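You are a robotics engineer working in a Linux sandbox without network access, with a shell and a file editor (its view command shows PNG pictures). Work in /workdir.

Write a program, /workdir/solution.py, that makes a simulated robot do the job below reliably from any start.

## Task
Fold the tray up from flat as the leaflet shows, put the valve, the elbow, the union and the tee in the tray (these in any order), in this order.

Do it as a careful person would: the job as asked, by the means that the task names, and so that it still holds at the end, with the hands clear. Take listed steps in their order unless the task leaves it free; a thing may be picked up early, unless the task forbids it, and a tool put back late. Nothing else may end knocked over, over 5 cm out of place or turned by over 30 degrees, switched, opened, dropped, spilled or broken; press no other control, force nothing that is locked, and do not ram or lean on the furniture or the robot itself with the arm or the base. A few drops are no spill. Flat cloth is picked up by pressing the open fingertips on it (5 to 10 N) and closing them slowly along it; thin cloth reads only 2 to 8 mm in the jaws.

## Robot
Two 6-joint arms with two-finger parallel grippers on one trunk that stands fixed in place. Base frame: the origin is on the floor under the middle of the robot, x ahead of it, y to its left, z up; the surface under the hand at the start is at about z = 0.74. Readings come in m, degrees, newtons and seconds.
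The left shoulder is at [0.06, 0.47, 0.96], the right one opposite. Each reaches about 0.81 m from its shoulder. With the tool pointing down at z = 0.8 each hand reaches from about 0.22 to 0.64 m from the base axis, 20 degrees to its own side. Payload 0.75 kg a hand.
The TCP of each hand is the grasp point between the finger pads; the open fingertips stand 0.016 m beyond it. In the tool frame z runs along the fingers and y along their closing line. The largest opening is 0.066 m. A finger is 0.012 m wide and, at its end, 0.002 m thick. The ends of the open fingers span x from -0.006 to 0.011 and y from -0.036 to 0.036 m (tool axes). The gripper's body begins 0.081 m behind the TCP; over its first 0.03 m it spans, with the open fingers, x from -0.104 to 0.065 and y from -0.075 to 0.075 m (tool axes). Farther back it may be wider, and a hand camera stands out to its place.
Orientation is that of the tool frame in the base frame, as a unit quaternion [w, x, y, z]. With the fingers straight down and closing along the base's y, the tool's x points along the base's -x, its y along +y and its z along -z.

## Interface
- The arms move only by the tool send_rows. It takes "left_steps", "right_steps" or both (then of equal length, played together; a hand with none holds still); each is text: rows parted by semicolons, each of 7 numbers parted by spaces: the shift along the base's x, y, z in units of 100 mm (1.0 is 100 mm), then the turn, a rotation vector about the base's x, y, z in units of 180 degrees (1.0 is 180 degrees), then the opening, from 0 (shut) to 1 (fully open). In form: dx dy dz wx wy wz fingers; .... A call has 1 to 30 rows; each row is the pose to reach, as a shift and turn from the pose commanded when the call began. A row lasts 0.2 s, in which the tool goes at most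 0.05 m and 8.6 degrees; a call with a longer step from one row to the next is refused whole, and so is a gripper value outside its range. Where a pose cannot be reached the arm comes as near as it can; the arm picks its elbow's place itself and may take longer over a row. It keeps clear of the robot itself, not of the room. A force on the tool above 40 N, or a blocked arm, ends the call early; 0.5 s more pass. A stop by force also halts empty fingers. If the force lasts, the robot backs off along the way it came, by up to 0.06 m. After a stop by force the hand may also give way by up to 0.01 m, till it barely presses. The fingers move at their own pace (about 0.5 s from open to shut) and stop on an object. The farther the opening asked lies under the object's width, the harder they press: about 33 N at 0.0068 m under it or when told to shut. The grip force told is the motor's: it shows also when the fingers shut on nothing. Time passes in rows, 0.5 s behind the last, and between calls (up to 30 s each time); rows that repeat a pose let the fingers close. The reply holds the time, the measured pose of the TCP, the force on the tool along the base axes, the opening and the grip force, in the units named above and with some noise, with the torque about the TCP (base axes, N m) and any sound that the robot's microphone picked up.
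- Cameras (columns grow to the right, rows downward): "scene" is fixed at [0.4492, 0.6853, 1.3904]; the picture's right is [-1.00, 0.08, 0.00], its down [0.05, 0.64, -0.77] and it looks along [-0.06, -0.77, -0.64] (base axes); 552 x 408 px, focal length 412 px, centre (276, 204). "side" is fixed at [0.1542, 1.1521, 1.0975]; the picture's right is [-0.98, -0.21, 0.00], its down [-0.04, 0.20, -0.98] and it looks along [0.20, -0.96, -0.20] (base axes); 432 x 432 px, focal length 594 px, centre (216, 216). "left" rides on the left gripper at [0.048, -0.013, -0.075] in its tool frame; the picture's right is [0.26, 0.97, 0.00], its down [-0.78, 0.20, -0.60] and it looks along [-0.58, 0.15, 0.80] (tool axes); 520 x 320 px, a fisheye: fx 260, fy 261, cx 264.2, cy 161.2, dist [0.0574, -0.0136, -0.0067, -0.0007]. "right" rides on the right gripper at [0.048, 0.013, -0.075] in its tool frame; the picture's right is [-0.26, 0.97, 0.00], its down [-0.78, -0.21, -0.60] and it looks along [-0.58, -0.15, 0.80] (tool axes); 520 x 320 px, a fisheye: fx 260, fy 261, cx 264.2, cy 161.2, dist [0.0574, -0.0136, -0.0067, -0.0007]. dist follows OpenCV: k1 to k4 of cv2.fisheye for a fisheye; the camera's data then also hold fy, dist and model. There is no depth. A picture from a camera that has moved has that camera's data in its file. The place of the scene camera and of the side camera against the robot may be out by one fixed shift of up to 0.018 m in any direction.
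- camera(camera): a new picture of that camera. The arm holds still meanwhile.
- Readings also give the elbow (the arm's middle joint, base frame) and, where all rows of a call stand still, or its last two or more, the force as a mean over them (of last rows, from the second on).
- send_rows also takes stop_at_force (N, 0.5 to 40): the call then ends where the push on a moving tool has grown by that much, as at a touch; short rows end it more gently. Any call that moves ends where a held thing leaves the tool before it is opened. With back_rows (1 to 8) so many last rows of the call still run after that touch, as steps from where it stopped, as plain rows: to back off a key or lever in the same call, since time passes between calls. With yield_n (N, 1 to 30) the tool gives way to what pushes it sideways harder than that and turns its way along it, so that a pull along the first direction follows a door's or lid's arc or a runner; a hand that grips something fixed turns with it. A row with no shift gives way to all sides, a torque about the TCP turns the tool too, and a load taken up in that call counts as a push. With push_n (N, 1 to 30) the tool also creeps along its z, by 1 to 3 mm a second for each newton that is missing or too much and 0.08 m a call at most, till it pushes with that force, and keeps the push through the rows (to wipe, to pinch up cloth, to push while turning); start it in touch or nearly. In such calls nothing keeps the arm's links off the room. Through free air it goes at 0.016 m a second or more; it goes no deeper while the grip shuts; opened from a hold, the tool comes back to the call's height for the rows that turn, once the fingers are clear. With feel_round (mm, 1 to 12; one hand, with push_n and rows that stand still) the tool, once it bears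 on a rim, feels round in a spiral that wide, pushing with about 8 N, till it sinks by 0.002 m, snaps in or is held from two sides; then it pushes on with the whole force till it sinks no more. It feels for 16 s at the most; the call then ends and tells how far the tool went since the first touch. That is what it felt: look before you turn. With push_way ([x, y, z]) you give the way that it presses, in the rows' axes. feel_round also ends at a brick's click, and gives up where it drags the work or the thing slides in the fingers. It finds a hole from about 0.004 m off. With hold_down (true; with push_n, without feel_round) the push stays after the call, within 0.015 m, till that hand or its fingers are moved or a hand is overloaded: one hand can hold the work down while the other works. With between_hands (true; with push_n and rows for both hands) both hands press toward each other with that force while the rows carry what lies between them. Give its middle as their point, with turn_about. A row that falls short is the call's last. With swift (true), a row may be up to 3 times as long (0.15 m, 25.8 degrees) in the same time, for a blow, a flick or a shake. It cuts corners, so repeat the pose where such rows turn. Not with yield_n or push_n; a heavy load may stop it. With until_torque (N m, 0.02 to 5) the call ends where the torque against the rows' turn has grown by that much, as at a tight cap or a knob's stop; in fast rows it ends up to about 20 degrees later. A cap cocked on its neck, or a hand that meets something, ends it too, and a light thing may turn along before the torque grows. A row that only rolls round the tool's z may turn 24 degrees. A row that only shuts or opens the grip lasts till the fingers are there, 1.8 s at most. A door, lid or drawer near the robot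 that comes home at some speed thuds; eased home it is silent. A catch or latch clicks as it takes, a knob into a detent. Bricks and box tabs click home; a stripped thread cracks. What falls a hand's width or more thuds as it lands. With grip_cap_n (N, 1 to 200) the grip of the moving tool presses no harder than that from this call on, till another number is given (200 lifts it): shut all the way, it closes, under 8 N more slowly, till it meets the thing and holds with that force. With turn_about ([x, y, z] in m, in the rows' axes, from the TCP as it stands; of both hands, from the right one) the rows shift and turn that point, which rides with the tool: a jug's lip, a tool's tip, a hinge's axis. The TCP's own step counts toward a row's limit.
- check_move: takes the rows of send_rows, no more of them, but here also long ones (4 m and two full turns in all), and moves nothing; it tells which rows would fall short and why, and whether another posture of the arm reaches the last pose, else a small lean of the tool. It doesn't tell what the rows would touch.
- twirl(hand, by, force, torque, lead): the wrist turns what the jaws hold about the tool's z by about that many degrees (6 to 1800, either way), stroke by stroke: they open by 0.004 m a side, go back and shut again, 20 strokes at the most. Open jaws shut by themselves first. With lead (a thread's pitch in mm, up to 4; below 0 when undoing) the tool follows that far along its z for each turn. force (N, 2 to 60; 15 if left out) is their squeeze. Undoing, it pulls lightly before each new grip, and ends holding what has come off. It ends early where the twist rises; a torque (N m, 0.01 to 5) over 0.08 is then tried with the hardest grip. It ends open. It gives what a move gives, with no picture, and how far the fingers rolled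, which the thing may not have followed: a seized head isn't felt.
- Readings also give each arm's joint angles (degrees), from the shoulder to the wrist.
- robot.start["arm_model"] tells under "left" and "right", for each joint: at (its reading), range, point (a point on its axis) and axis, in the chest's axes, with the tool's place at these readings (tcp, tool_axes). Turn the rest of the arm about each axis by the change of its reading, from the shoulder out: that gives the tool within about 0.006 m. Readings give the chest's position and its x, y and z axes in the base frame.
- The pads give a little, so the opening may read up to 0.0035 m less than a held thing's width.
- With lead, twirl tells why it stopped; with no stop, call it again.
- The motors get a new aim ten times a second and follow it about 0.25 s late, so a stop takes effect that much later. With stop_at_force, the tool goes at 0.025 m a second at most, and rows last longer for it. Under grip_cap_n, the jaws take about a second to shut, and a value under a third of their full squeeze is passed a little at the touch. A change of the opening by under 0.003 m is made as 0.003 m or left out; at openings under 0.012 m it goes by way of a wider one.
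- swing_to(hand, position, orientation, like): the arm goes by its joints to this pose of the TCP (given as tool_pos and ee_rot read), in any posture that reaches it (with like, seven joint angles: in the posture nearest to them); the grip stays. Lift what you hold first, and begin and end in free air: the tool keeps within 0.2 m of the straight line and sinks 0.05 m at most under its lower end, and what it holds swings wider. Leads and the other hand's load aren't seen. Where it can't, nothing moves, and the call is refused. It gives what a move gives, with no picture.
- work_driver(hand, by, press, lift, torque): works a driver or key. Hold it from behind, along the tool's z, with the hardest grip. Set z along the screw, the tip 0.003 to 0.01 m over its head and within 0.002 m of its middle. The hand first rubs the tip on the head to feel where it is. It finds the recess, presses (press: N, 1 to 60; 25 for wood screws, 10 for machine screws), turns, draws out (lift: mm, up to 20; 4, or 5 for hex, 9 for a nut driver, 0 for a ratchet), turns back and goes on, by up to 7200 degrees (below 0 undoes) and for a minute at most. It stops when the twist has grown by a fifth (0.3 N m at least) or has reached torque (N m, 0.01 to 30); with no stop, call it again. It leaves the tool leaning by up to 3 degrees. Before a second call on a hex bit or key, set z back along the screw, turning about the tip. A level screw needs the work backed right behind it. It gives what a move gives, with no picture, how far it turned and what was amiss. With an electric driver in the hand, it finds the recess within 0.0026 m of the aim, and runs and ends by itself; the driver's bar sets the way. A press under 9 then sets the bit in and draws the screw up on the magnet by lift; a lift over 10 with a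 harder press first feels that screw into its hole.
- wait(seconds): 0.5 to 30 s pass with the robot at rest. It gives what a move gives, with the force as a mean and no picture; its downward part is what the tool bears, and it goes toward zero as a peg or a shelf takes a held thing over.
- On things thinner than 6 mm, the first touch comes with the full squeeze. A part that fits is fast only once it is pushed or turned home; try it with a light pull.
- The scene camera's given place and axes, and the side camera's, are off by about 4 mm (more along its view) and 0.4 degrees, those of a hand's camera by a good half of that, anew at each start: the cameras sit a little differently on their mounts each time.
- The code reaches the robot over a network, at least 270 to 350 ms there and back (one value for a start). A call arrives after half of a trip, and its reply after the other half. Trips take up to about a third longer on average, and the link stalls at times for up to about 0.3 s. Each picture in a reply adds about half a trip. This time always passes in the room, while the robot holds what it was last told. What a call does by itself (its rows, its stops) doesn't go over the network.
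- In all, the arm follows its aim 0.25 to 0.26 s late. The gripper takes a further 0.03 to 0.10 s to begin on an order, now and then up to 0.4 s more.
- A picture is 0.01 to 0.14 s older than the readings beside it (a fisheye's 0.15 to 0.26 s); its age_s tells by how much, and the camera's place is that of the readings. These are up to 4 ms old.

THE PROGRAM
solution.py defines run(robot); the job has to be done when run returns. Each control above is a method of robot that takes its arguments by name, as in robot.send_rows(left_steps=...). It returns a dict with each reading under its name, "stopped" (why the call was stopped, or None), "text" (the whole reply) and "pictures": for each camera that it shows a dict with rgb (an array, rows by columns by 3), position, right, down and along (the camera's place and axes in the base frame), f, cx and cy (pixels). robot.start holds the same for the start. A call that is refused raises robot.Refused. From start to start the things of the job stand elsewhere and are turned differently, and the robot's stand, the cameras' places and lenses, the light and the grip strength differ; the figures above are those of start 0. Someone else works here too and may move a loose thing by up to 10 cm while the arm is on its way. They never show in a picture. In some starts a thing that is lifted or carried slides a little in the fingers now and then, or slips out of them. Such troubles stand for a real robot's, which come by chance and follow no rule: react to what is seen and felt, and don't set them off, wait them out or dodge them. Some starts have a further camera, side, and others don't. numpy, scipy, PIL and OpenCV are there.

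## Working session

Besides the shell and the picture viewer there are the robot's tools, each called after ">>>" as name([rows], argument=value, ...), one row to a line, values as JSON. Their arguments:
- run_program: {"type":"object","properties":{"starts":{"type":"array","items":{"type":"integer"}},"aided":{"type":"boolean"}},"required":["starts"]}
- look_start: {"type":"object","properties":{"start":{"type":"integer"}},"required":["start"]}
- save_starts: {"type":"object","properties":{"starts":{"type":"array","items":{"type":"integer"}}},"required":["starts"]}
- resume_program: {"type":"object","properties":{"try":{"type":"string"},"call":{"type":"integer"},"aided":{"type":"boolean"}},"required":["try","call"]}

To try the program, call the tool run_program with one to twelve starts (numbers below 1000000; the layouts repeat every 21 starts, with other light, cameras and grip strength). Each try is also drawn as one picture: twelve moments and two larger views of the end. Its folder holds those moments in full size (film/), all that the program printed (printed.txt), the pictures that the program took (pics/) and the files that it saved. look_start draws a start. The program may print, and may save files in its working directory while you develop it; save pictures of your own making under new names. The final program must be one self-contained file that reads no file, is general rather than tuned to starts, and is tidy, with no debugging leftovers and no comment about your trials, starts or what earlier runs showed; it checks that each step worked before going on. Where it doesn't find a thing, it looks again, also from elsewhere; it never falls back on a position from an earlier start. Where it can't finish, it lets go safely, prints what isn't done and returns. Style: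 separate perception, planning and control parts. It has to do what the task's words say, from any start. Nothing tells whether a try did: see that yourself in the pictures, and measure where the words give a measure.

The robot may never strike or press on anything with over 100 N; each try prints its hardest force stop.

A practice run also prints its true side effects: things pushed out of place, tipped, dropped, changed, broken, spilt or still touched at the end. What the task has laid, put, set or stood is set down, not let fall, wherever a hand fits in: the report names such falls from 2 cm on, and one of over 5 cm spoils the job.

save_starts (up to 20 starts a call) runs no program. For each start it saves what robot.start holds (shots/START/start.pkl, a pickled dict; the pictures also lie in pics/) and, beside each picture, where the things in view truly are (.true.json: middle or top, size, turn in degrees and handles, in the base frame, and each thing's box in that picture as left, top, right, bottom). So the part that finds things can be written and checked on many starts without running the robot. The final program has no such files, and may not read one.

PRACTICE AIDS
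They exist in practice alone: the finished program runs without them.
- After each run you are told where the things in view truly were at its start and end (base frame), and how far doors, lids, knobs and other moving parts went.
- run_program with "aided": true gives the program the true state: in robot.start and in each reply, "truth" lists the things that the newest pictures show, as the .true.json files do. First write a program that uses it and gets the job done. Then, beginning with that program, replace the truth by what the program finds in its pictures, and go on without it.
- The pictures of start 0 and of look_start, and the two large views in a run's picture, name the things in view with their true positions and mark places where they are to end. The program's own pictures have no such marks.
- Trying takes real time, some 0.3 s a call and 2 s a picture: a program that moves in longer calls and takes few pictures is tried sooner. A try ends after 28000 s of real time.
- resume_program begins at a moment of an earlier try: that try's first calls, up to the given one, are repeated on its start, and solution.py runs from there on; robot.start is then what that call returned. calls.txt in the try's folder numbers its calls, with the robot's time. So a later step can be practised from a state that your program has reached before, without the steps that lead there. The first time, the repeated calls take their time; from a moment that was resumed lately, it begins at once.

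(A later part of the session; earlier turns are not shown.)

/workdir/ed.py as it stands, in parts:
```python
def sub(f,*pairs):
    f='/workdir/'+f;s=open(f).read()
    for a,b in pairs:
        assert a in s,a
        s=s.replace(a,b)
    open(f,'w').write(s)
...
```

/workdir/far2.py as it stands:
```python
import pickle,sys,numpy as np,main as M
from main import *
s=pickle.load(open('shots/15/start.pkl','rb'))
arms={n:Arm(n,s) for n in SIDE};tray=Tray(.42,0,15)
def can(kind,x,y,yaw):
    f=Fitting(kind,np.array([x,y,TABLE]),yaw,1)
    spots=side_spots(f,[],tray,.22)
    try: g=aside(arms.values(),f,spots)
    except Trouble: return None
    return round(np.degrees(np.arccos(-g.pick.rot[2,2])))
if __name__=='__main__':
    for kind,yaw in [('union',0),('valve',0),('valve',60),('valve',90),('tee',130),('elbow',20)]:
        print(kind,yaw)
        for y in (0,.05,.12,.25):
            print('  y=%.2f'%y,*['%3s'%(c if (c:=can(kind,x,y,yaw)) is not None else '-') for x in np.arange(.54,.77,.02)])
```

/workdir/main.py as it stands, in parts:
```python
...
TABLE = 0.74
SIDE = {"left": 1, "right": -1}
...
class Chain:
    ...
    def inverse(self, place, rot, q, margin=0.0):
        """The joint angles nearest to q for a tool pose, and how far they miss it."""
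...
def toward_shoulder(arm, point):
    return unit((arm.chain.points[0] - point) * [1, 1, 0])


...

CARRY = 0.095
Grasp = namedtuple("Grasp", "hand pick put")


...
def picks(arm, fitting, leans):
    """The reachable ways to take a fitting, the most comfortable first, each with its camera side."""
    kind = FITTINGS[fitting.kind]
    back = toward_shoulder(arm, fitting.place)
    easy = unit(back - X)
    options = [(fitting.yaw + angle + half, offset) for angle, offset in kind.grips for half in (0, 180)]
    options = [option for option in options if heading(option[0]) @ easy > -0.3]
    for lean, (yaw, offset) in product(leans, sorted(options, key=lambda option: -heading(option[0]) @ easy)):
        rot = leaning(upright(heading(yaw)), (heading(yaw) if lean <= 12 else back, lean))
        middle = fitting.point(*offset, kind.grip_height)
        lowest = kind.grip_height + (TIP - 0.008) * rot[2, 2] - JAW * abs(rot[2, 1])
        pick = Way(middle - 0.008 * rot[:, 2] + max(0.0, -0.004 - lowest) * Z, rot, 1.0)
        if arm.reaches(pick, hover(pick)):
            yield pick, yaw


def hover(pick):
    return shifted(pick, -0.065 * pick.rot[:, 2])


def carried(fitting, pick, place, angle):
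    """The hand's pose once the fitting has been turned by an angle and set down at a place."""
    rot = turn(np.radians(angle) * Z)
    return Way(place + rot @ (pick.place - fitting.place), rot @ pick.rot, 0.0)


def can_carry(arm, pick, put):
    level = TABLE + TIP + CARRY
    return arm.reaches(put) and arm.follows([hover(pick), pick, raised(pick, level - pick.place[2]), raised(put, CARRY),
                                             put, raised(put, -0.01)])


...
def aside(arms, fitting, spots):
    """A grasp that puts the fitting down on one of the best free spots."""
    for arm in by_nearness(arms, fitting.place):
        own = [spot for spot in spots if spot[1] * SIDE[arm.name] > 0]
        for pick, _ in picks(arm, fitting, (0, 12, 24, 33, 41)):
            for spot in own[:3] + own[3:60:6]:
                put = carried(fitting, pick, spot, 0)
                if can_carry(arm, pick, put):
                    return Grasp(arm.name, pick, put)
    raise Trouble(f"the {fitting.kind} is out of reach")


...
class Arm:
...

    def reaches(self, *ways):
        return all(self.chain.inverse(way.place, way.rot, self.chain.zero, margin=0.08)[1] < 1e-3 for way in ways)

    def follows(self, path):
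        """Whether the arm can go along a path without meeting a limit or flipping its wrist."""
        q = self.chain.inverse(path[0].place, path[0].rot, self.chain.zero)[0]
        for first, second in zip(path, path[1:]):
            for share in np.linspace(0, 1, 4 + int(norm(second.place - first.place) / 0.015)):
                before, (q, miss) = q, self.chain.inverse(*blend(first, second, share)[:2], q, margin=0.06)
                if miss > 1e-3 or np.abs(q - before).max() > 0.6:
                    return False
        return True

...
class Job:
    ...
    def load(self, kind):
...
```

```bash
cd /workdir && python3 - <<'E'
from ed import *
sub('src/3_plan.py',
('''CARRY = 0.095
''','''CARRY = 0.095
BODY_CORNERS = np.array(list(product((-0.104, 0.065), (-0.075, 0.075), [-0.081])))
'''),
('''        if arm.reaches(pick, hover(pick)):
            yield pick, yaw
''','''        clear = (pick.place + BODY_CORNERS @ rot.T)[:, 2].min() > TABLE + 0.008
        if clear and arm.reaches(pick, hover(pick), margin=0.08 if lean < 45 else 0.02):
            yield pick, yaw
'''),
('''        own = [spot for spot in spots if spot[1] * SIDE[arm.name] > 0]
        for pick, _ in picks(arm, fitting, (0, 12, 24, 33, 41)):
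            for spot in own[:3] + own[3:60:6]:
                put = carried(fitting, pick, spot, 0)
''','''        own = [spot for spot in spots if spot[1] * SIDE[arm.name] > 0]
        for pick, _ in picks(arm, fitting, (0, 12, 24, 33, 41, 47, 53)):
            for spot, share in product(own[:3] + own[3:60:6], (0, 1)):
                put = carried(fitting, pick, spot, share * swing(arm, fitting.place, spot))
'''),
('''def can_carry(''','''def swing(arm, start, end):
    """The angle through which the arm turns at its shoulder between two places."""
    return np.degrees(np.arcsin(np.cross(toward_shoulder(arm, start), toward_shoulder(arm, end))[2]))


def can_carry('''))
sub('src/4_control.py',
('''    def reaches(self, *ways):
        return all(self.chain.inverse(way.place, way.rot, self.chain.zero, margin=0.08)[1] < 1e-3 for way in ways)
''','''    def reaches(self, *ways, margin=0.08):
        return all(self.chain.inverse(way.place, way.rot, self.chain.zero, margin)[1] < 1e-3 for way in ways)
'''),
('''[:2], q, margin=0.06)''','''[:2], q, margin=0.02)'''))
E
sh build.sh; time python3 far2.py; sh dev.sh "last=1,verbose=True"
```

```text
union 0
  y=0.00  24  33  41  47  47   -   -   -   -   -   -   -
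  y=0.05  24  24  24  33  41  47  47   -   -   -   -   -
  y=0.12  12  12  12  24  24  33  33  41  47   -   -   -
  y=0.25   0   0   0   0  12  12  24  24  33  33  47  47
valve 0
  y=0.00  33  33  41   -   -   -   -   -   -   -   -   -
  y=0.05  24  24  24  33  41   -   -   -   -   -   -   -
  y=0.12  12  12  24  24  24  33  41   -   -   -   -   -
  y=0.25   0   0   0   0  12  12  24  24  33  41  47   -
valve 60
  y=0.00  33  33  41  47  47   -   -   -   -   -   -   -
  y=0.05  24  24  24  33  41  47  47   -   -   -   -   -
  y=0.12  24  24  24  24  24  33  33  41  47   -   -   -
  y=0.25   0   0   0   0  24  24  24  24  33  41  47  47
valve 90
  y=0.00  33  33   -   -   -   -   -   -   -   -   -   -
  y=0.05  24  24  24  33   -   -   -   -   -   -   -   -
  y=0.12  12  12  24  24  24  33  41  41   -   -   -   -
  y=0.25   0   0   0   0  12  24  24  24  33  41  47  47
tee 130
  y=0.00  33  33  41  47  47   -   -   -   -   -   -   -
  y=0.05  24  24  24  33  41   -   -   -   -   -   -   -
  y=0.12  12  12  12  24  24  33   -   -   -   -   -   -
  y=0.25   0   0   0   0  12  12  24  24  33   -   -   -
elbow 20
  y=0.00  24  33  41  47  47   -   -   -   -   -   -   -
  y=0.05  24  24  24  33  41  47  47   -   -   -   -   -
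  y=0.12  12  12  24  24  24  33  33  41   -   -   -   -
  y=0.25   0   0   0   0  12  12  24  24  33  33  41   -
real	2m15.168s
user	2m12.215s
sys	0m0.094s
```

>>> run_program(starts=[120], aided=true)

```text
start 120: the program ran to its end; ended at 135 s after 78 calls; force stops 0; side effects: none; picture: runs/078_start120/film.png
truly, at the start (base frame, m): tray middle [0.412, 0.031, 0.741], turned -102.0 degrees; valve middle [0.31, 0.335, 0.763], turned -121.0 degrees; tray inside top [0.416, 0.03, 0.743], turned -102.0 degrees; elbow middle [0.349, -0.275, 0.752], turned 46.0 degrees; union middle [0.571, 0.056, 0.761], turned 147.0 degrees; tee middle [0.562, -0.31, 0.752], turned -40.0 degrees; tray left front ear middle [0.344, 0.186, 0.741], turned to 0.0 degrees (shut 90.0, open 0.0); tray front wall middle [0.314, 0.052, 0.741], turned to 0.0 degrees (shut 90.0, open 0.0); tray right inner wall middle [0.37, -0.166, 0.741], turned to 0.0 degrees (shut 90.0, open 0.0); tray right wall top middle [0.377, -0.135, 0.741], turned to 0.0 degrees (shut 90.0, open 0.0); tray right front ear middle [0.286, -0.082, 0.741], turned to 0.0 degrees (shut 90.0, open 0.0); tray left outer wall middle [0.441, 0.166, 0.741], turned to 0.0 degrees (shut 90.0, open 0.0); tray right outer wall middle [0.383, -0.103, 0.741], turned to 0.0 degrees (shut 90.0, open 0.0); tray left wall top middle [0.448, 0.197, 0.741], turned to 0.0 degrees (shut 90.0, open 0.0); tray left inner wall middle [0.454, 0.228, 0.741], turned to 0.0 degrees (shut 90.0, open 0.0); tray right back ear middle [0.481, -0.124, 0.741], turned to 0.0 degrees (shut 90.0, open 0.0)
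truly, at the end (base frame, m): tray middle [0.412, 0.031, 0.741], turned -102.0 degrees; valve middle [0.31, 0.335, 0.763], turned -121.0 degrees; tray inside top [0.416, 0.03, 0.743], turned -102.0 degrees; elbow middle [0.293, -0.34, 0.752], turned 49.0 degrees; union middle [0.462, 0.365, 0.761], turned 146.0 degrees; tee middle [0.468, -0.384, 0.752], turned -40.0 degrees; tray right inner wall middle [0.37, -0.166, 0.742], turned to 0.0 degrees (shut 90.0, open 0.0); tray right back ear middle [0.481, -0.124, 0.742], turned to 0.0 degrees (shut 90.0, open 0.0); tray right wall top middle [0.377, -0.135, 0.742], turned to 0.0 degrees (shut 90.0, open 0.0); tray right outer wall middle [0.383, -0.103, 0.742], turned to 0.0 degrees (shut 90.0, open 0.0); tray left inner wall middle [0.454, 0.228, 0.742], turned to 0.0 degrees (shut 90.0, open 0.0); tray left wall top middle [0.447, 0.197, 0.742], turned to 0.0 degrees (shut 90.0, open 0.0); tray left front ear middle [0.343, 0.186, 0.742], turned to 0.0 degrees (shut 90.0, open 0.0); tray left outer wall middle [0.441, 0.166, 0.742], turned to 0.0 degrees (shut 90.0, open 0.0); tray right front ear middle [0.286, -0.082, 0.742], turned to 0.0 degrees (shut 90.0, open 0.0); tray left back ear middle [0.538, 0.145, 0.742], turned to 0.0 degrees (shut 90.0, open 0.0)
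truly, parts that move: tray left front ear turns from 90 (shut) to 0 (open) degrees: 0 at the start, 0 to 0 on the way, 0 at the end; tray front wall turns from 90 (shut) to 0 (open) degrees: 0 at the start, 0 to 0 on the way, 0 at the end; tray right inner wall turns from 90 (shut) to 0 (open) degrees: 0 at the start, 0 to 0 on the way, 0 at the end; tray right wall top turns from 90 (shut) to 0 (open) degrees: 0 at the start, 0 to 0 on the way, 0 at the end; tray right front ear turns from 90 (shut) to 0 (open) degrees: 0 at the start, 0 to 0 on the way, 0 at the end; tray left outer wall turns from 90 (shut) to 0 (open) degrees: 0 at the start, 0 to 0 on the way, 0 at the end; tray right outer wall turns from 90 (shut) to 0 (open) degrees: 0 at the start, 0 to 0 on the way, 0 at the end; tray left wall top turns from 90 (shut) to 0 (open) degrees: 0 at the start, 0 to 0 on the way, 0 at the end
```

```bash
cd /workdir && grep "FIND\|Setback\|Passing\|!!" runs/078_start120/log.txt | cut -c1-150; sed -n 8,24p runs/077_start120/calls.txt | tr '\n' ';'; ls runs/077_start120/pics/*.png | sed -n 5,24p | xargs -n1 basename | tr '\n' ' '
```

```text
[14] FIND tee 0.85 (564 -302) err 8/1; union 0.78 (574 70) err 14/0; valve 0.70 (310 344) err 9/-2; elbow 0.66 (352 -270) err 6/-1;
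[14] FIND tee 0.85 (564 -302) err 8/1; union 0.78 (574 70) err 14/0; valve 0.70 (310 344) err 9/-2; elbow 0.66 (352 -270) err 6/-1;
[17] FIND union 0.95 (582 62) err 13/0;
[37] FIND elbow 0.92 (346 -264) err 11/-1;
[62] FIND tee 0.93 (560 -296) err 14/1;
8 13.0 s camera;9 13.5 s camera;10 14.2 s camera;11 16.9 s send_rows;12 17.4 s camera;13 18.0 s camera;14 18.5 s camera;15 27.9 s send_rows;16 33.0 s send_rows;17 33.3 s camera;18 36.4 s send_rows;19 38.9 s send_rows;20 39.2 s camera;21 41.6 s swing_to;22 42.7 s swing_to;23 44.4 s send_rows;24 45.8 s send_rows;005_left.png 006_right.png 007_scene.png 010_left.png 011_right.png 012_scene.png 014_left.png 015_right.png 016_scene.png 021_left.png 025_left.png 033_left.png 034_right.png 041_left.png 042_right.png 050_left.png 051_right.png 055_right.png 086_right.png 114_left.png 
```

>>> resume_program(try="077_start120", call=24, aided=true)

```text
start 120: the program ran to its end; ended at 272 s after 111 calls; force stops 0; side effects: none; picture: runs/079_start120/film.png
truly, at the start (base frame, m): tray middle [0.412, 0.031, 0.741], turned -102.0 degrees; valve middle [0.31, 0.335, 0.763], turned -121.0 degrees; tray inside top [0.416, 0.03, 0.743], turned -102.0 degrees; elbow middle [0.349, -0.275, 0.752], turned 46.0 degrees; union middle [0.571, 0.056, 0.761], turned 147.0 degrees; tee middle [0.562, -0.31, 0.752], turned -40.0 degrees; tray left front ear middle [0.344, 0.186, 0.741], turned to 0.0 degrees (shut 90.0, open 0.0); tray front wall middle [0.314, 0.052, 0.741], turned to 0.0 degrees (shut 90.0, open 0.0); tray right inner wall middle [0.37, -0.166, 0.741], turned to 0.0 degrees (shut 90.0, open 0.0); tray right wall top middle [0.377, -0.135, 0.741], turned to 0.0 degrees (shut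 90.0, open 0.0); tray right front ear middle [0.286, -0.082, 0.741], turned to 0.0 degrees (shut 90.0, open 0.0); tray left outer wall middle [0.441, 0.166, 0.741], turned to 0.0 degrees (shut 90.0, open 0.0); tray right outer wall middle [0.383, -0.103, 0.741], turned to 0.0 degrees (shut 90.0, open 0.0); tray left wall top middle [0.448, 0.197, 0.741], turned to 0.0 degrees (shut 90.0, open 0.0); tray left inner wall middle [0.454, 0.228, 0.741], turned to 0.0 degrees (shut 90.0, open 0.0); tray right back ear middle [0.481, -0.124, 0.741], turned to 0.0 degrees (shut 90.0, open 0.0)
truly, at the end (base frame, m): tray middle [0.412, 0.031, 0.741], turned -102.0 degrees; valve middle [0.31, 0.335, 0.763], turned -121.0 degrees; tray inside top [0.416, 0.03, 0.743], turned -102.0 degrees; elbow middle [0.293, -0.34, 0.752], turned 48.0 degrees; union middle [0.463, -0.386, 0.761], turned 147.0 degrees; tee middle [0.467, -0.5, 0.752], turned -42.0 degrees; tray left inner wall middle [0.454, 0.228, 0.741], turned to 0.0 degrees (shut 90.0, open 0.0); tray left wall top middle [0.448, 0.197, 0.741], turned to 0.0 degrees (shut 90.0, open 0.0); tray left front ear middle [0.344, 0.186, 0.741], turned to 0.0 degrees (shut 90.0, open 0.0); tray left outer wall middle [0.441, 0.166, 0.741], turned to 0.0 degrees (shut 90.0, open 0.0); tray right inner wall middle [0.37, -0.166, 0.741], turned to 0.0 degrees (shut 90.0, open 0.0); tray left back ear middle [0.538, 0.144, 0.741], turned to 0.0 degrees (shut 90.0, open 0.0); short drain pipe middle [0.466, -0.87, 0.753], turned -90.0 degrees; tray right back ear middle [0.481, -0.124, 0.741], turned to 0.0 degrees (shut 90.0, open 0.0); tray right wall top middle [0.377, -0.135, 0.741], turned to 0.0 degrees (shut 90.0, open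 0.0); long drain pipe middle [0.326, -0.87, 0.753], turned -90.0 degrees
truly, parts that move: tray left front ear turns from 90 (shut) to 0 (open) degrees: 0 at the start, 0 to 0 on the way, 0 at the end; tray front wall turns from 90 (shut) to 0 (open) degrees: 0 at the start, 0 to 0 on the way, 0 at the end; tray right inner wall turns from 90 (shut) to 0 (open) degrees: 0 at the start, 0 to 0 on the way, 0 at the end; tray right wall top turns from 90 (shut) to 0 (open) degrees: 0 at the start, 0 to 0 on the way, 0 at the end; tray right front ear turns from 90 (shut) to 0 (open) degrees: 0 at the start, 0 to 0 on the way, 0 at the end; tray left outer wall turns from 90 (shut) to 0 (open) degrees: 0 at the start, 0 to 0 on the way, 0 at the end; tray right outer wall turns from 90 (shut) to 0 (open) degrees: 0 at the start, 0 to 0 on the way, 0 at the end; tray left wall top turns from 90 (shut) to 0 (open) degrees: 0 at the start, 0 to 0 on the way, 0 at the end
```

```bash
cd /workdir && r=$(ls -d runs/079*); sed -e 's/(41[0-9] 3[0-9].*R [-0-9? ]*//' $r/log.txt | grep -v "true\|FIT" | cut -c1-150 | sed -n '4,36p'; python3 - <<'E'
import cv2,glob,numpy as np
r=glob.glob('runs/079*')[0]
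fs=['runs/077_start120/pics/021_left.png','runs/077_start120/pics/025_left.png']
own=sorted(glob.glob(r+'/pics/*_right.png'));print([f[-13:] for f in own])
fs+=own[-3:-2]
cv2.imwrite('v/s120.png',np.hstack([cv2.imread(f) for f in fs]))
E
```

```text
[11] l e=[ 2 -1 -1]/0.4 d2 r e=[ 1  0 -1]/0.4 d2 lo=0 ro=0
[14] FIND tee 0.84 (564 -302) err 8/-2; elbow 0.72 (352 -270) err 6/-1; valve 0.71 (310 344) err 9/-2; union 0.57 (618 -12) err 9/0;
[14] FIND tee 0.84 (564 -302) err 8/-2; elbow 0.72 (352 -270) err 6/-1; valve 0.71 (310 344) err 9/-2; union 0.57 (618 -12) err 9/0;
table edge 0.17600000000000005
== step 1 at call 14 t=63.0
[15] l e=[ 1  0 -1]/0.2 d2 lo=0
[16] r e=[-3 -2 -5]/0.5 d2 ro=66
[17] r e=[2 0 2]/0.2 d2 ro=66
[18] FIND union 0.82 (614 4) err 25/0;
[19] r e=[ 1 -1  3]/0.5 d2 ro=0
[20] l e=[ 0 -2 -2]/0.4 d2 lo=66
[21] FIND union 0.89 (632 -18) err 17/0;
[22] l e=[ 1 -2  0]/0.5 d2 lo=0
[23] r e=[-2 -1 -2]/0.6 d2 ro=66
[24] r e=[4 0 4]/0.7 d2 ro=66
[25] r e=[2 0 2]/0.5 d2 ro=66
[26] FIND union 0.64 (610 4) err 25/0;
[27] r e=[0 0 3]/0.6 d2 ro=0
[28] l e=[-1 -3 -2]/0.3 d2 lo=66
[29] l e=[0 0 1]/0.4 d2 lo=66
[30] FIND union 0.92 (632 -16) err 18/0;
[31] l e=[2 1 4]/0.8 d2 lo=0
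[32] r e=[-1  0 -1]/0.2 d2 ro=66
[33] FIND union 0.64 (614 6) err 27/0;
[34] r e=[1 1 3]/0.8 d2 ro=0
[35] l e=[0 0 0]/0.3 d2 lo=66
[36] FIND union 0.92 (632 -16) err 18/0;
Setback: the union is seen in ever new places.
[39] l e=[ 1  0 -5]/0.7 d2 lo=66
[40] r e=[0 0 0]/0.1 d2 ro=0
[41] l e=[ 0 -1 -1]/0.2 d2 r e=[0 1 0]/0.4 d2 lo=66 ro=66
[44] l e=[ 1 -1  0]/0.6 d2 lo=0
[45] r e=[-1 -2 -3]/0.5 d2 ro=66
['038_right.png', '043_right.png', '047_right.png', '054_right.png', '066_right.png', '076_right.png', '089_right.png', '094_right.png', '097_right.png', '121_right.png', '149_right.png']
```

View /workdir/v/s120.png

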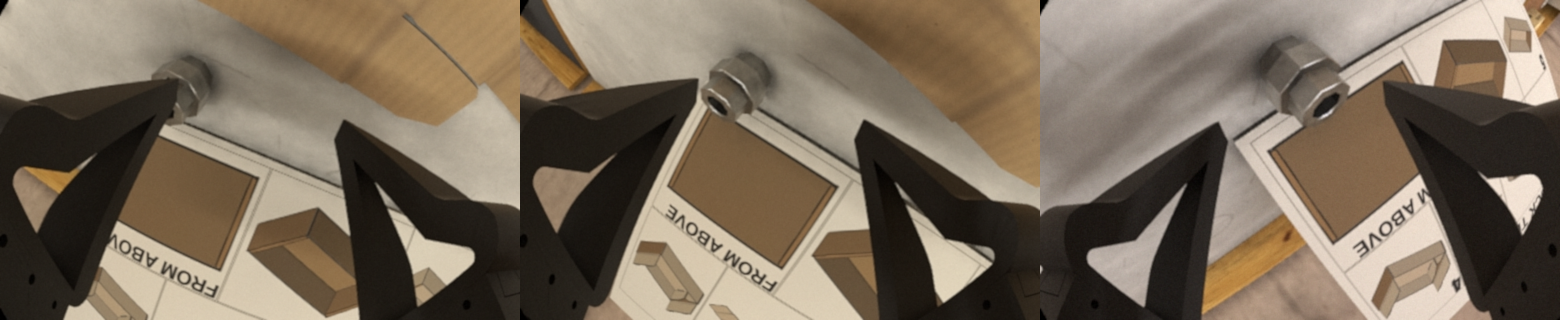

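```bash
cd /workdir; cp main.py solution.py; sed -e 's/(41[0-9] 3[0-9].*R [-0-9? ]*//' runs/079_start120/log.txt | grep -v "true\|FIT" | cut -c1-100 | sed -n '36,62p'; python3 - <<'E'
import pickle,numpy as np
np.set_printoptions(precision=3,suppress=True)
for n in (18,21,26):
    d=pickle.load(open(f'runs/079_start120/st/pic{n}.pkl','rb'));print(n,d['cam'],np.array(d['pic']['position']),np.array(d['pic']['along']),d['truth']['union']['centre'])
E
```

```text
[45] r e=[-1 -2 -3]/0.5 d2 ro=66
[46] r e=[1 1 0]/0.3 d2 ro=66
[47] FIND union 0.63 (612 0) err 21/0;
[48] l e=[ 2 -2  0]/0.3 d2 lo=0
[49] r e=[ 0 -1 -2]/0.3 d2 ro=66
[50] FIND union 0.93 (612 -2) err 19/0;
[51] r e=[ 2 -2 -3]/0.7 d2 ro=66
[52] r e=[-1  0 -1]/0.5 d2 ro=66
[53] r e=[-1  4  9]/0.9 d2 F=[-8 -6  6] ro=66
[54] r e=[0 4 7]/1.0 d2 F=[-4 -3  3] ro=43
[55] r e=[ -4   1 -10]/1.2 d2 F=[ 6  4 -4] ro=43
[56] r e=[-1 -3 -1]/0.8 d2 ro=43
[57] r e=[-1  0 -2]/0.9 d2 ro=43
[58] r e=[-2  0 -3]/0.7 d2 ro=43
[59] r e=[-2  1 -2]/1.0 d2 ro=43
[60] r e=[-3  2 -2]/1.0 d2 ro=43
[61] r e=[-3  2 -2]/1.1 d2 ro=43
[62] r e=[-3  1 -3]/1.3 d2 ro=43
[63] r e=[-2  3 -1]/1.2 d2 ro=43
[64] r e=[-2  5  4]/1.5 d2 ro=43
[65] r e=[-2  4  1]/1.0 d2 ro=43
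[66] r e=[-2  4  1]/1.2 d2 ro=55
[67] r e=[-1  2  2]/1.0 d2 ro=55
[68] l e=[ 3 -4  1]/0.3 d2 lo=0
[69] r e=[1 0 0]/0.6 d2 ro=65
[70] FIND elbow 0.91 (346 -266) err 9/-1;
[71] r e=[1 1 1]/0.8 d2 ro=65
18 right [ 0.493 -0.066  0.835] [ 0.947  0.181 -0.266] [0.615, -0.021, 0.761]
21 left [0.488 0.055 0.84 ] [ 0.933 -0.132 -0.335] [0.615, -0.021, 0.761]
26 right [ 0.507 -0.071  0.834] [ 0.951  0.167 -0.262] [0.615, -0.021, 0.761]
```

```bash
cd /workdir && ls && cat build.sh dev.sh && wc -l src/* && cmp main.py solution.py; cat src/3_plan.py
```

```text
__pycache__
brief.py
build.sh
clear.py
common.py
dev.sh
earst.py
ed.py
exp.py
far2.py
far3.py
far4.py
farmap.py
fdata.py
fitshow.py
fittest.py
fshow.py
ft.py
fv.py
harness.py
ikstudy.py
jerr.py
jfit.py
jfit2.py
jfit3.py
last.sh
lib.py
lying.py
main.py
mont.py
ops.py
ov.py
pics
plantest.py
reach.py
runs
shots
show.py
solution.py
solution_12of12.py
src
src_v1
src_v2
srch.py
start0
sum.py
sum.sh
t1.py
ut.py
v
vis.py
cd /workdir; python3 - <<'P'
import glob
open('main.py','w').write('\n\n\n'.join(open(f).read().strip('\n') for f in sorted(glob.glob('src/*.py')))+'\n')
P
python3 -c "import main"
# usage: ./dev.sh "args of harness.go"
cd /workdir; sh build.sh; cat > solution.py <<EOF
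import sys;sys.path.insert(0,'/workdir')
import harness
def run(robot): harness.go(robot,$1)
EOF
  238 src/0_base.py
  310 src/1_see.py
  167 src/2_find.py
  423 src/3_plan.py
  253 src/4_control.py
  370 src/5_job.py
 1761 total

# ======================================================================================
# Planning: hand poses
# ======================================================================================

TIP, JAW = 0.016, 0.033
NO_FORCE = np.zeros(3)

# A pose of the tool, its opening, and the force that it is to exert there.
Way = namedtuple("Way", "place rot grip force", defaults=(NO_FORCE,))


def upright(camera_side):
    """Fingers straight down, with the hand's camera on the given side."""
    return np.column_stack([camera_side, np.cross(-Z, camera_side), -Z])


def leaning(rot, *leans):
    """The orientation after tipping the hand toward each (level direction, angle) in turn."""
    for direction, angle in leans:
        rot = turn(np.cross(Z, direction) * np.radians(angle)) @ rot
    return rot


def crosswise(tray, end, lean, roll=0):
    """Jaws closing across the tray; the hand leans toward that end, and by roll toward +v."""
    return leaning(upright(end * tray.u), (end * tray.u, lean), (tray.v, roll))


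def lengthwise(tray, end, lean):
    """Jaws closing along the tray; the hand leans toward that end."""
    return leaning(upright(-tray.v), (end * tray.u, lean))


def fingertip_at(point, rot, finger=None, force=NO_FORCE, grip=1.0):
    """The shut fingertips at a point, or the tip of the open finger that lies toward `finger`."""
    grip = 0.0 if finger is None else grip
    across = grip and grip * JAW * np.sign(rot[:, 1] @ finger)
    rise = 0.006 * abs(rot[2, 0]) + 0.002 * abs(rot[2, 1])
    return Way(point + rise * Z - rot @ [0, across, TIP], rot, grip, force)


def shifted(way, shift, force=NO_FORCE):
    return way._replace(place=way.place + shift, force=force)


def raised(way, height):
    return shifted(way, height * Z)


def over_to(now, way, height=0.11):
    """A path that leads up, over and down."""
    level = max(TABLE + TIP + height, min(now.place[2], way.place[2]))
    return [raised(now, max(0, level - now.place[2])), raised(way, max(0, level - way.place[2])), way]


def lookout(tray, end, height=0.17):
    """A pose from which the hand's camera sees the tray along its length."""
    return fingertip_at(tray.point(end * 0.20, 0, height), crosswise(tray, end, 0))._replace(grip=1.0)


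def survey_pose(end, x, y, grip):
    """A high pose from which the hand's camera sees the table from one side."""
    return Way(np.array([x, end * y, TABLE + 0.27]), upright(end * Y), grip)


SURVEY = [(0.40, 0.25, 1.0), (0.42, 0.38, 0.0), (0.42, 0.53, 0.0), (0.30, 0.42, 0.0), (0.50, 0.36, 0.0)]


def toward_shoulder(arm, point):
    return unit((arm.chain.points[0] - point) * [1, 1, 0])


# ======================================================================================
# Planning: folding
# ======================================================================================

# One hand holds the tray down while the other goes to `ready`, through its strokes, and leaves.
Fold = namedtuple("Fold", "holder hold worker ready strokes leave")
# It dwells at the end of a stroke for so many seconds, and if firm, presses on till it has got there.
Stroke = namedtuple("Stroke", "path step dwell firm", defaults=(0.012, 0, False))


def arc(outward, angle):
    """The radial and the onward direction of a panel that has risen from `outward`."""
    return outward * cos(angle) + Z * sin(angle), Z * cos(angle) - outward * sin(angle)


def work_place(table_edge):
    """Where both hands can fold the blank, with its near edge clearly on or clearly off the table."""
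    return Tray(np.clip(table_edge + (0.15 if table_edge < 0.28 else 0.11), 0.405, 0.435), 0, 15)


def way_in(tray, hold):
    """A pose from which a hand can come down to its hold without landing on a long wall."""
    return shifted(hold, 0.06 * Z - 0.3 * tray.local(hold.place)[1] * tray.v)


def within_reach(arms, plan, *which):
    """The first variant of a fold that the arms can do, or None; `ease` spares their reach."""
    for ease in (0, 0.5, 1):
        fold = plan(*which, ease)
        ways = [way for stroke in fold.strokes for way in stroke.path[::2] + stroke.path[-1:]]
        if arms[fold.holder].reaches(fold.hold) and arms[fold.worker].reaches(*ways):
            return fold
    return None


def slide_places(start, goal):
    shares = np.linspace(0, 1, 7)[:, None]
    first, last = (np.r_[tray.middle[:2], tray.yaw] for tray in (start, goal))
    return [Tray(*place) for place in first + shares * (last - first)]


def slide_path(arm, start, goal):
    """Fingertips pressed on one half of the tray, as it is slid from start to goal."""
    end, flat = SIDE[arm.name], max(start.angle.values()) < 30
    options = ((0.125, 0.08, 0.19, 0.04), (0, -0.05), (20, 30, 38)) if flat else ([0.045], (0, -0.02), (0, 12, 24))
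    for u, v, lean in product(*options):
        points = [tray.point(end * u, v, CARD) for tray in slide_places(start, goal)]
        back, drag = toward_shoulder(arm, points[3]), 4 * unit(points[-1] - points[0])
        rot = leaning(upright(back), (back, lean)) if flat else leaning(lengthwise(start, end, 22), (-start.v, lean))
        path = [fingertip_at(point, rot, force=drag * (number > 0) - 7 * Z) for number, point in enumerate(points)]
        if arm.reaches(raised(path[0], 0.11), path[0], path[-1]):
            return path
    raise Trouble(f"the {arm.name} hand cannot reach the tray")


def end_hold(tray, end, ease):
    """Fingertips on the floor, out of the way of the work on one end."""
    return fingertip_at(tray.point(-end * 0.042, 0, CARD), lengthwise(tray, -end, 22 + 4 * ease), force=-16 * Z)


def crease_wall(tray, side, squeeze, ease):
    """Hold one long wall flat and lift the blank by friction on its other edge, so that the crease gives."""
    outward, other, u = -side * tray.v, tray.angle["wall", -side], 0.06 * ease
    hold = fingertip_at(tray.point(u + side * 0.005, side * 0.09, CARD), crosswise(tray, side, 35, side * 10),
                        force=-22 * Z)
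    hinge, radius = tray.point(u - side * 0.005, side * WALL_HINGE, 0), 2 * WALL_HINGE + WALL * cos(other)
    lean, roll, unroll = (0, 17, 0.25) if side > 0 else (25, 12, 0.4)
    lift = []
    for angle in range(0, 51, 5):
        radial, onward = arc(outward, angle)
        force = 2 * min(1.0, angle / 20) * onward - (squeeze - 2.5 * (other > WALL_STARTED)) * radial
        rot = crosswise(tray, -side, lean, -side * (roll - unroll * angle))
        lift.append(fingertip_at(hinge + radius * radial, rot, outward, force))
    beside = shifted(lift[0], 0.008 * outward)
    meet = [beside, beside._replace(force=-4 * Z), lift[0]._replace(force=lift[0].force - 7 * Z)]
    lower = [lift[-3], lift[-6]._replace(force=lift[-6].force / 2), shifted(lift[-6], 0.025 * outward)]
    return Fold(HAND[side], hold, HAND[-side], raised(beside, 0.015),
                [Stroke(meet, 0.008), Stroke(lift, 0.008, 4)], lower)


def raise_wall(tray, side, most, ease):
    """Go under a long wall's edge and press the wall far over, so that it springs back upright."""
    outward, first = side * tray.v, min(tray.angle["wall", side], 60)
    rot = crosswise(tray, side, 28, side * 12)
    hinge = tray.point(side * (0.04 + 0.02 * ease), side * WALL_HINGE, CARD / 2)
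    under = min(0.016, WALL * sin(first) - 0.002)
    path = []
    for angle in np.linspace(first, 72, 6):
        radial, onward = arc(outward, angle)
        force = 5 * min(1, (angle - first) / 20) * onward - 7 * min(1, (75 - angle) / 40) * radial
        tip = hinge + WALL * radial - CARD * onward - under * arc(outward, 74)[0] - 0.003 * Z
        path.append(fingertip_at(tip, rot, outward, force))
    press = []
    for angle, force in zip((84, 98, 112, 126, 143, most), (5, 5, 5, 5, 6, 9)):
        radial, onward = arc(outward, angle)
        press.append(fingertip_at(hinge + 0.044 * radial - CARD * onward, rot, outward, force * onward))
    beside = fingertip_at(hinge + (WALL + 0.01) * outward, rot, outward)
    leave = [raised(way, 0) for way in press[3::-1]] + [fingertip_at(hinge + 0.035 * outward + 0.05 * Z, rot, outward)]
    hold = fingertip_at(tray.point(-side * 0.025, -side * 0.012, CARD),
                        leaning(lengthwise(tray, -side, 33), (-side * tray.v, 15)), force=-21 * Z)
    return Fold(HAND[-side], hold, HAND[side], raised(beside, 0.015),
                [Stroke([beside] + path, 0.008), Stroke(press[:4]), Stroke(press[4:], 0.0012, 28, True)], leave)


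def shut_reach(rot, direction, depth):
    """How far the shut fingers stand out along a direction, from their tip up to `depth` above it."""
    reach = 0
    for (x, flare), y in product(((0.006, 0.33), (-0.006, -0.3)), (1, -1)):
        corner, edge = rot @ [x, 0.002 * y, 0], rot @ [flare, 0.4 * y, -1]
        reach = max(reach, corner @ direction, (corner + edge * (depth - corner[2]) / edge[2]) @ direction)
    return reach


def fold_ear(tray, end, side, ease):
    """Push an ear far round its hinge, while the other hand's flank keeps its wall from tipping in."""
    wall = min(tray.angle["wall", side], 81)
    prop = leaning(lengthwise(tray, -end, 25), (-tray.v, 12 * ease))
    v = WALL_HINGE + WALL * cos(wall) - shut_reach(prop, side * tray.v, WALL * sin(wall))
    hold = fingertip_at(tray.point(-end * 0.02, side * v, CARD), prop, force=-16 * Z)
    rot, depth, path = leaning(lengthwise(tray, end, 20), (-tray.v, 20 * ease)), 0.02, []
    for angle in np.linspace(-80, 134, 14):
        along, inward = arc(side * tray.v, wall + np.interp(angle, (90, 134), (0, 6)))
        hinge = tray.point(end * EAR_HINGE, side * WALL_HINGE, CARD / 2) + 0.053 * along - depth * Z
        radial = end * tray.u * cos(angle) + inward * sin(angle)
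        onward = inward * cos(angle) - end * tray.u * sin(angle)
        radius = np.interp(angle, (-80, -15, 30), (0.03, 0.036, 0.044))
        push = 0 * onward if angle < -20 else 2 * onward if angle < 90 else -2 * end * tray.u
        behind = shut_reach(rot, onward, depth) + CARD / 2
        path.append(fingertip_at(hinge + radius * radial - behind * onward, rot, force=push))
    back = [raised(way, 0) for way in path[-2:-6:-1]]
    return Fold(HAND[-end], hold, HAND[end], path[0], [Stroke(path, 0.015, 10)], back + [raised(back[-1], 0.05)])


def crease_flap(tray, end, ease):
    """Hold an end flap flat and tilt the tray up by its near wall, so that the crease between them gives."""
    hold = fingertip_at(tray.point(end * 0.138, 0.01, CARD), crosswise(tray, end, 42), force=-18 * Z)
    wall, hinge = tray.angle["wall", -1], tray.point(end * END_HINGE, 0, 0)
    spot = tray.point(-end * 0.035, -WALL_HINGE, CARD / 2) + 0.033 * arc(-tray.v, wall)[0]
    path = [fingertip_at(hinge + leaning(spot - hinge, (end * tray.u, angle)),
                         crosswise(tray, -end, 25 - (0.8 - 0.6 * ease) * angle, wall - 90))
            for angle in range(0, 43, 7)]
    astride, loose = path[0]._replace(grip=1.0), path[1]._replace(grip=0.6)
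    return Fold(HAND[end], hold, HAND[-end], raised(astride, 0.04),
                [Stroke([astride] + path[:1] * 4), Stroke(path, 0.012, 5)],
                path[:0:-1] + [loose, loose, raised(loose, 0.04)])


def raise_flap(tray, end, ease):
    """Stand the inner wall up, pinch it and draw the outer wall up by it."""
    outward, rot, hinge = end * tray.u, lengthwise(tray, end, 28), tray.point(end * 0.171, 0, 0.002)
    first = min(50, np.degrees(np.arcsin(min(1, tray.flap_height(end) / 0.059))))
    under = min(0.016, 0.059 * sin(first) - 0.002)
    stand = [fingertip_at(hinge + 0.069 * outward, rot, outward)]
    for angle in np.linspace(first, 66, 6):
        radial = arc(outward, angle)[0]
        tip = hinge + 0.059 * radial - under * arc(outward, 66)[0] - 0.002 * Z
        stand.append(fingertip_at(tip, rot, outward, -6 * radial))
    pull = []
    for outer, inner in zip(np.linspace(10, 88, 9), np.linspace(62, 102, 9)):
        radial, onward = arc(outward, outer)
        pinch = tray.point(end * END_HINGE, 0, CARD / 2) + 0.061 * radial + 0.036 * arc(outward, inner)[0]
        pull.append(fingertip_at(pinch, lengthwise(tray, end, max(90 - inner, 0)), force=(outer - 10) / 30 * onward))
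    loose = raised(pull[4], 0)._replace(grip=1.0)
    return Fold(HAND[-end], end_hold(tray, end, ease), HAND[end], raised(stand[0], 0.015),
                [Stroke(stand, 0.008), Stroke(pull[:1] * 4, 0.008), Stroke(pull, 0.01, 5)],
                [raised(pull[4], 0), loose, loose, raised(loose, 0.05)])


# The inner fingertip (u, z), the outer fingertip (u, z), both in mm, and the force along u and z.
OVER_STRAIGHT_FLAP = [
    ((205, 80), (267, 57), (0, 0)),
    ((130, 90), (192, 67), (-1, 0)),
    ((100, 98), (162, 75), (-2, 0)),
    ((80, 90), (142, 67), (-2, -2)),
    ((66, 70), (128, 47), (-1, -3)),
    ((66, 56), (123, 40), (0, -4)),
    ((69, 42), (118, 34), (0, -4)),
]
OVER_CURLED_FLAP = [
    ((140, 80), (190, 38), (0, 0)),
    ((105, 80), (155, 38), (-1, 0)),
    ((90, 85), (140, 43), (-2, 0)),
    ((78, 88), (128, 46), (-3, 0)),
    ((66, 76), (114, 46), (-3, 0)),
    ((66, 56), (114, 38), (-2, -4)),
    ((69, 42), (116, 34), (0, -4)),
]


def end_wall_pinch(tray, end, u, z, gap, down=0, out=0):
    """Fingertips astride the doubled end wall; u, z and their gap are in mm."""
    return Way(tray.point(end * u / 1000, 0, z / 1000 + TIP), lengthwise(tray, end, 0), gap / 66,
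               out * end * tray.u - down * Z)


def pinch_home(tray, end):
    """Pinch low, so that the tabs pass over the floor, and push them down into their slots."""
    pinch = partial(end_wall_pinch, tray, end)
    strokes = [
        Stroke([pinch(100, 28, 32, 3, 2), pinch(97, 16, 40, 5, 2), pinch(97, 9, 40, 5, 2)], 0.005),
        Stroke([pinch(100, 9, 26), pinch(104, 9, 12)] + [pinch(105, 9, 0)] * 3, 0.005, 3),
        Stroke([pinch(105, 9, 7)] * 4 + [pinch(105, 8, 7, 8)], 0.005, 3),
        Stroke([pinch(105, 8, 0)] * 3 + [pinch(105, 7, 0, 16)], 0.005, 6),
    ]
    return strokes, [pinch(105, 10, 7)] + [pinch(103, 10, 40)] * 3 + [pinch(103, 85, 40)]


def roll_flap(tray, end, ease):
    """One finger rolls the inner wall over and down; the top creases are left to set; then it is latched."""
    path, outward, pinch = [], end * tray.u, partial(end_wall_pinch, tray, end)
    curled = tray.angle["top", end] + tray.angle["inner", end] > 70
    for inner, outer, (along, up) in OVER_CURLED_FLAP if curled else OVER_STRAIGHT_FLAP:
        across, drop = outer[0] - inner[0], inner[1] - outer[1]
        rot = lengthwise(tray, end, np.degrees(np.arctan2(drop, across)))
        path.append(fingertip_at(tray.point(end * inner[0] / 1000, 0, inner[1] / 1000), rot, -outward,
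                                 along * outward + up * Z, min(1.0, np.hypot(across, drop) / 66)))
    squeeze = [pinch(100, 36, 26, 3), pinch(102, 36, 17, 3), pinch(102, 35, 17, 6)]
    strokes, leave = pinch_home(tray, end)
    strokes = [Stroke(path[:2], 0.03), Stroke(path[2:5]), Stroke(path[5:], 0.006), Stroke(squeeze, 0.005, 12),
               Stroke([pinch(101, 34, 26, 0, 2)], 0.005)] + strokes
    return Fold(HAND[-end], end_hold(tray, end, ease), HAND[end], raised(path[0], 0.06), strokes, leave)


def pinch_flap(tray, end, ease):
    """Pinch a doubled end wall again that stands, but has not latched."""
    return Fold(HAND[-end], end_hold(tray, end, ease), HAND[end], end_wall_pinch(tray, end, 98, 75, 44),
                *pinch_home(tray, end))


def press_flap(tray, end, ease):
    """Press on the top of a doubled end wall and over each of its tabs, each time nearer to its inner edge."""
    tops = [fingertip_at(tray.point(end * u, v, 0.061), crosswise(tray, end, 10 * ease))
            for u, v in ((0.105, 0), (0.102, 0.03), (0.099, -0.03))]
    strokes = [Stroke([raised(top, 0.012), top, top._replace(force=-22 * Z)], 0.008, 4) for top in tops]
    for stroke, before in zip(strokes[1:], tops):
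        stroke.path[:0] = [before, raised(before, 0.012)]
    return Fold(HAND[-end], end_hold(tray, end, ease), HAND[end], raised(tops[0], 0.02), strokes, [])


# ======================================================================================
# Planning: moving the fittings
# ======================================================================================

CARRY = 0.095
BODY_CORNERS = np.array(list(product((-0.104, 0.065), (-0.075, 0.075), [-0.081])))
Grasp = namedtuple("Grasp", "hand pick put")


def in_the_way(place, blank, goal, margin=0.0):
    """Whether the sliding blank or the folding hands would meet a fitting at this place."""
    def distance(tray):
        across = np.abs(tray.local(place)[:2])
        return min(norm(np.maximum(across - corner, 0)) for corner in ((0.233, 0.072), (0.17, 0.125))) - margin
    return distance(goal) < 0.10 or min(map(distance, slide_places(blank, goal))) < 0.065


def picks(arm, fitting, leans):
    """The reachable ways to take a fitting, the most comfortable first, each with its camera side."""
    kind = FITTINGS[fitting.kind]
    back = toward_shoulder(arm, fitting.place)
    easy = unit(back - X)
    options = [(fitting.yaw + angle + half, offset) for angle, offset in kind.grips for half in (0, 180)]
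    options = [option for option in options if heading(option[0]) @ easy > -0.3]
    for lean, (yaw, offset) in product(leans, sorted(options, key=lambda option: -heading(option[0]) @ easy)):
        rot = leaning(upright(heading(yaw)), (heading(yaw) if lean <= 12 else back, lean))
        middle = fitting.point(*offset, kind.grip_height)
        lowest = kind.grip_height + (TIP - 0.008) * rot[2, 2] - JAW * abs(rot[2, 1])
        pick = Way(middle - 0.008 * rot[:, 2] + max(0.0, -0.004 - lowest) * Z, rot, 1.0)
        clear = (pick.place + BODY_CORNERS @ rot.T)[:, 2].min() > TABLE + 0.008
        if clear and arm.reaches(pick, hover(pick), margin=0.08 if lean < 45 else 0.02):
            yield pick, yaw


def hover(pick):
    return shifted(pick, -0.065 * pick.rot[:, 2])


def carried(fitting, pick, place, angle):
    """The hand's pose once the fitting has been turned by an angle and set down at a place."""
    rot = turn(np.radians(angle) * Z)
    return Way(place + rot @ (pick.place - fitting.place), rot @ pick.rot, 0.0)


def swing(arm, start, end):
    """The angle through which the arm turns at its shoulder between two places."""
    return np.degrees(np.arcsin(np.cross(toward_shoulder(arm, start), toward_shoulder(arm, end))[2]))


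def can_carry(arm, pick, put):
    level = TABLE + TIP + CARRY
    return arm.reaches(put) and arm.follows([hover(pick), pick, raised(pick, level - pick.place[2]), raised(put, CARRY),
                                             put, raised(put, -0.01)])


def by_nearness(arms, point):
    return sorted(arms, key=lambda arm: norm(arm.chain.points[0] - point))


def set_down_as(fitting, grasp):
    """Where the fitting stands after a grasp has been carried out."""
    rot = grasp.put.rot @ grasp.pick.rot.T
    return fitting._replace(place=grasp.put.place + rot @ (fitting.place - grasp.pick.place),
                            yaw=fitting.yaw + np.degrees(turn_vector(rot)[2]))


def is_close(first, second):
    return norm(first.place - second.place) < 0.012 and norm(turn_vector(first.rot @ second.rot.T)) < 0.25


def into_tray(arms, fitting, tray, others):
    """A grasp that puts the fitting into a free corner of the tray, or None."""
    def room(place):
        return min([0.055] + [norm(place - other.place) for other in others])

    for arm in by_nearness(arms, fitting.place):
        places = [tray.point(end * SIDE[arm.name] * 0.042, side * FITTINGS[fitting.kind].slot, CARD)
                  for end in (1, -1) for side in (1, -1)]
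        for place in [place for place in places if room(place) == max(map(room, places))]:
            for pick, yaw in picks(arm, fitting, (0, 12)):
                put = carried(fitting, pick, place, tray.yaw + 180 - yaw)
                if can_carry(arm, pick, put):
                    return Grasp(arm.name, pick, put)
    return None


def aside(arms, fitting, spots):
    """A grasp that puts the fitting down on one of the best free spots."""
    for arm in by_nearness(arms, fitting.place):
        own = [spot for spot in spots if spot[1] * SIDE[arm.name] > 0]
        for pick, _ in picks(arm, fitting, (0, 12, 24, 33, 41, 47, 53)):
            for spot, share in product(own[:3] + own[3:60:6], (0, 1)):
                put = carried(fitting, pick, spot, share * swing(arm, fitting.place, spot))
                if can_carry(arm, pick, put):
                    return Grasp(arm.name, pick, put)
    raise Trouble(f"the {fitting.kind} is out of reach")


def side_spots(fitting, others, tray, table_edge):
    """Places beside the work where a fitting would be in the way of nothing, the best first."""
    def room(spot):
        return min([0.115] + [norm(other.place - spot) for other in others])

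    def cost(spot):
        tight = in_the_way(spot, tray, goal, 0.025) + (spot[0] > 0.49) + (abs(spot[1]) > 0.53)
        return norm(spot - fitting.place) + 0.25 * tight - 12 * room(spot)

    goal = work_place(table_edge)
    xs, ys = np.arange(max(table_edge + 0.06, 0.29), 0.54, 0.02), np.r_[-0.55:-0.3:0.02, 0.31:0.56:0.02]
    spots = table_grid(xs, ys).reshape(-1, 3)
    return sorted((spot for spot in spots if room(spot) > 0.08 and not in_the_way(spot, tray, goal, 0.008)), key=cost)
```

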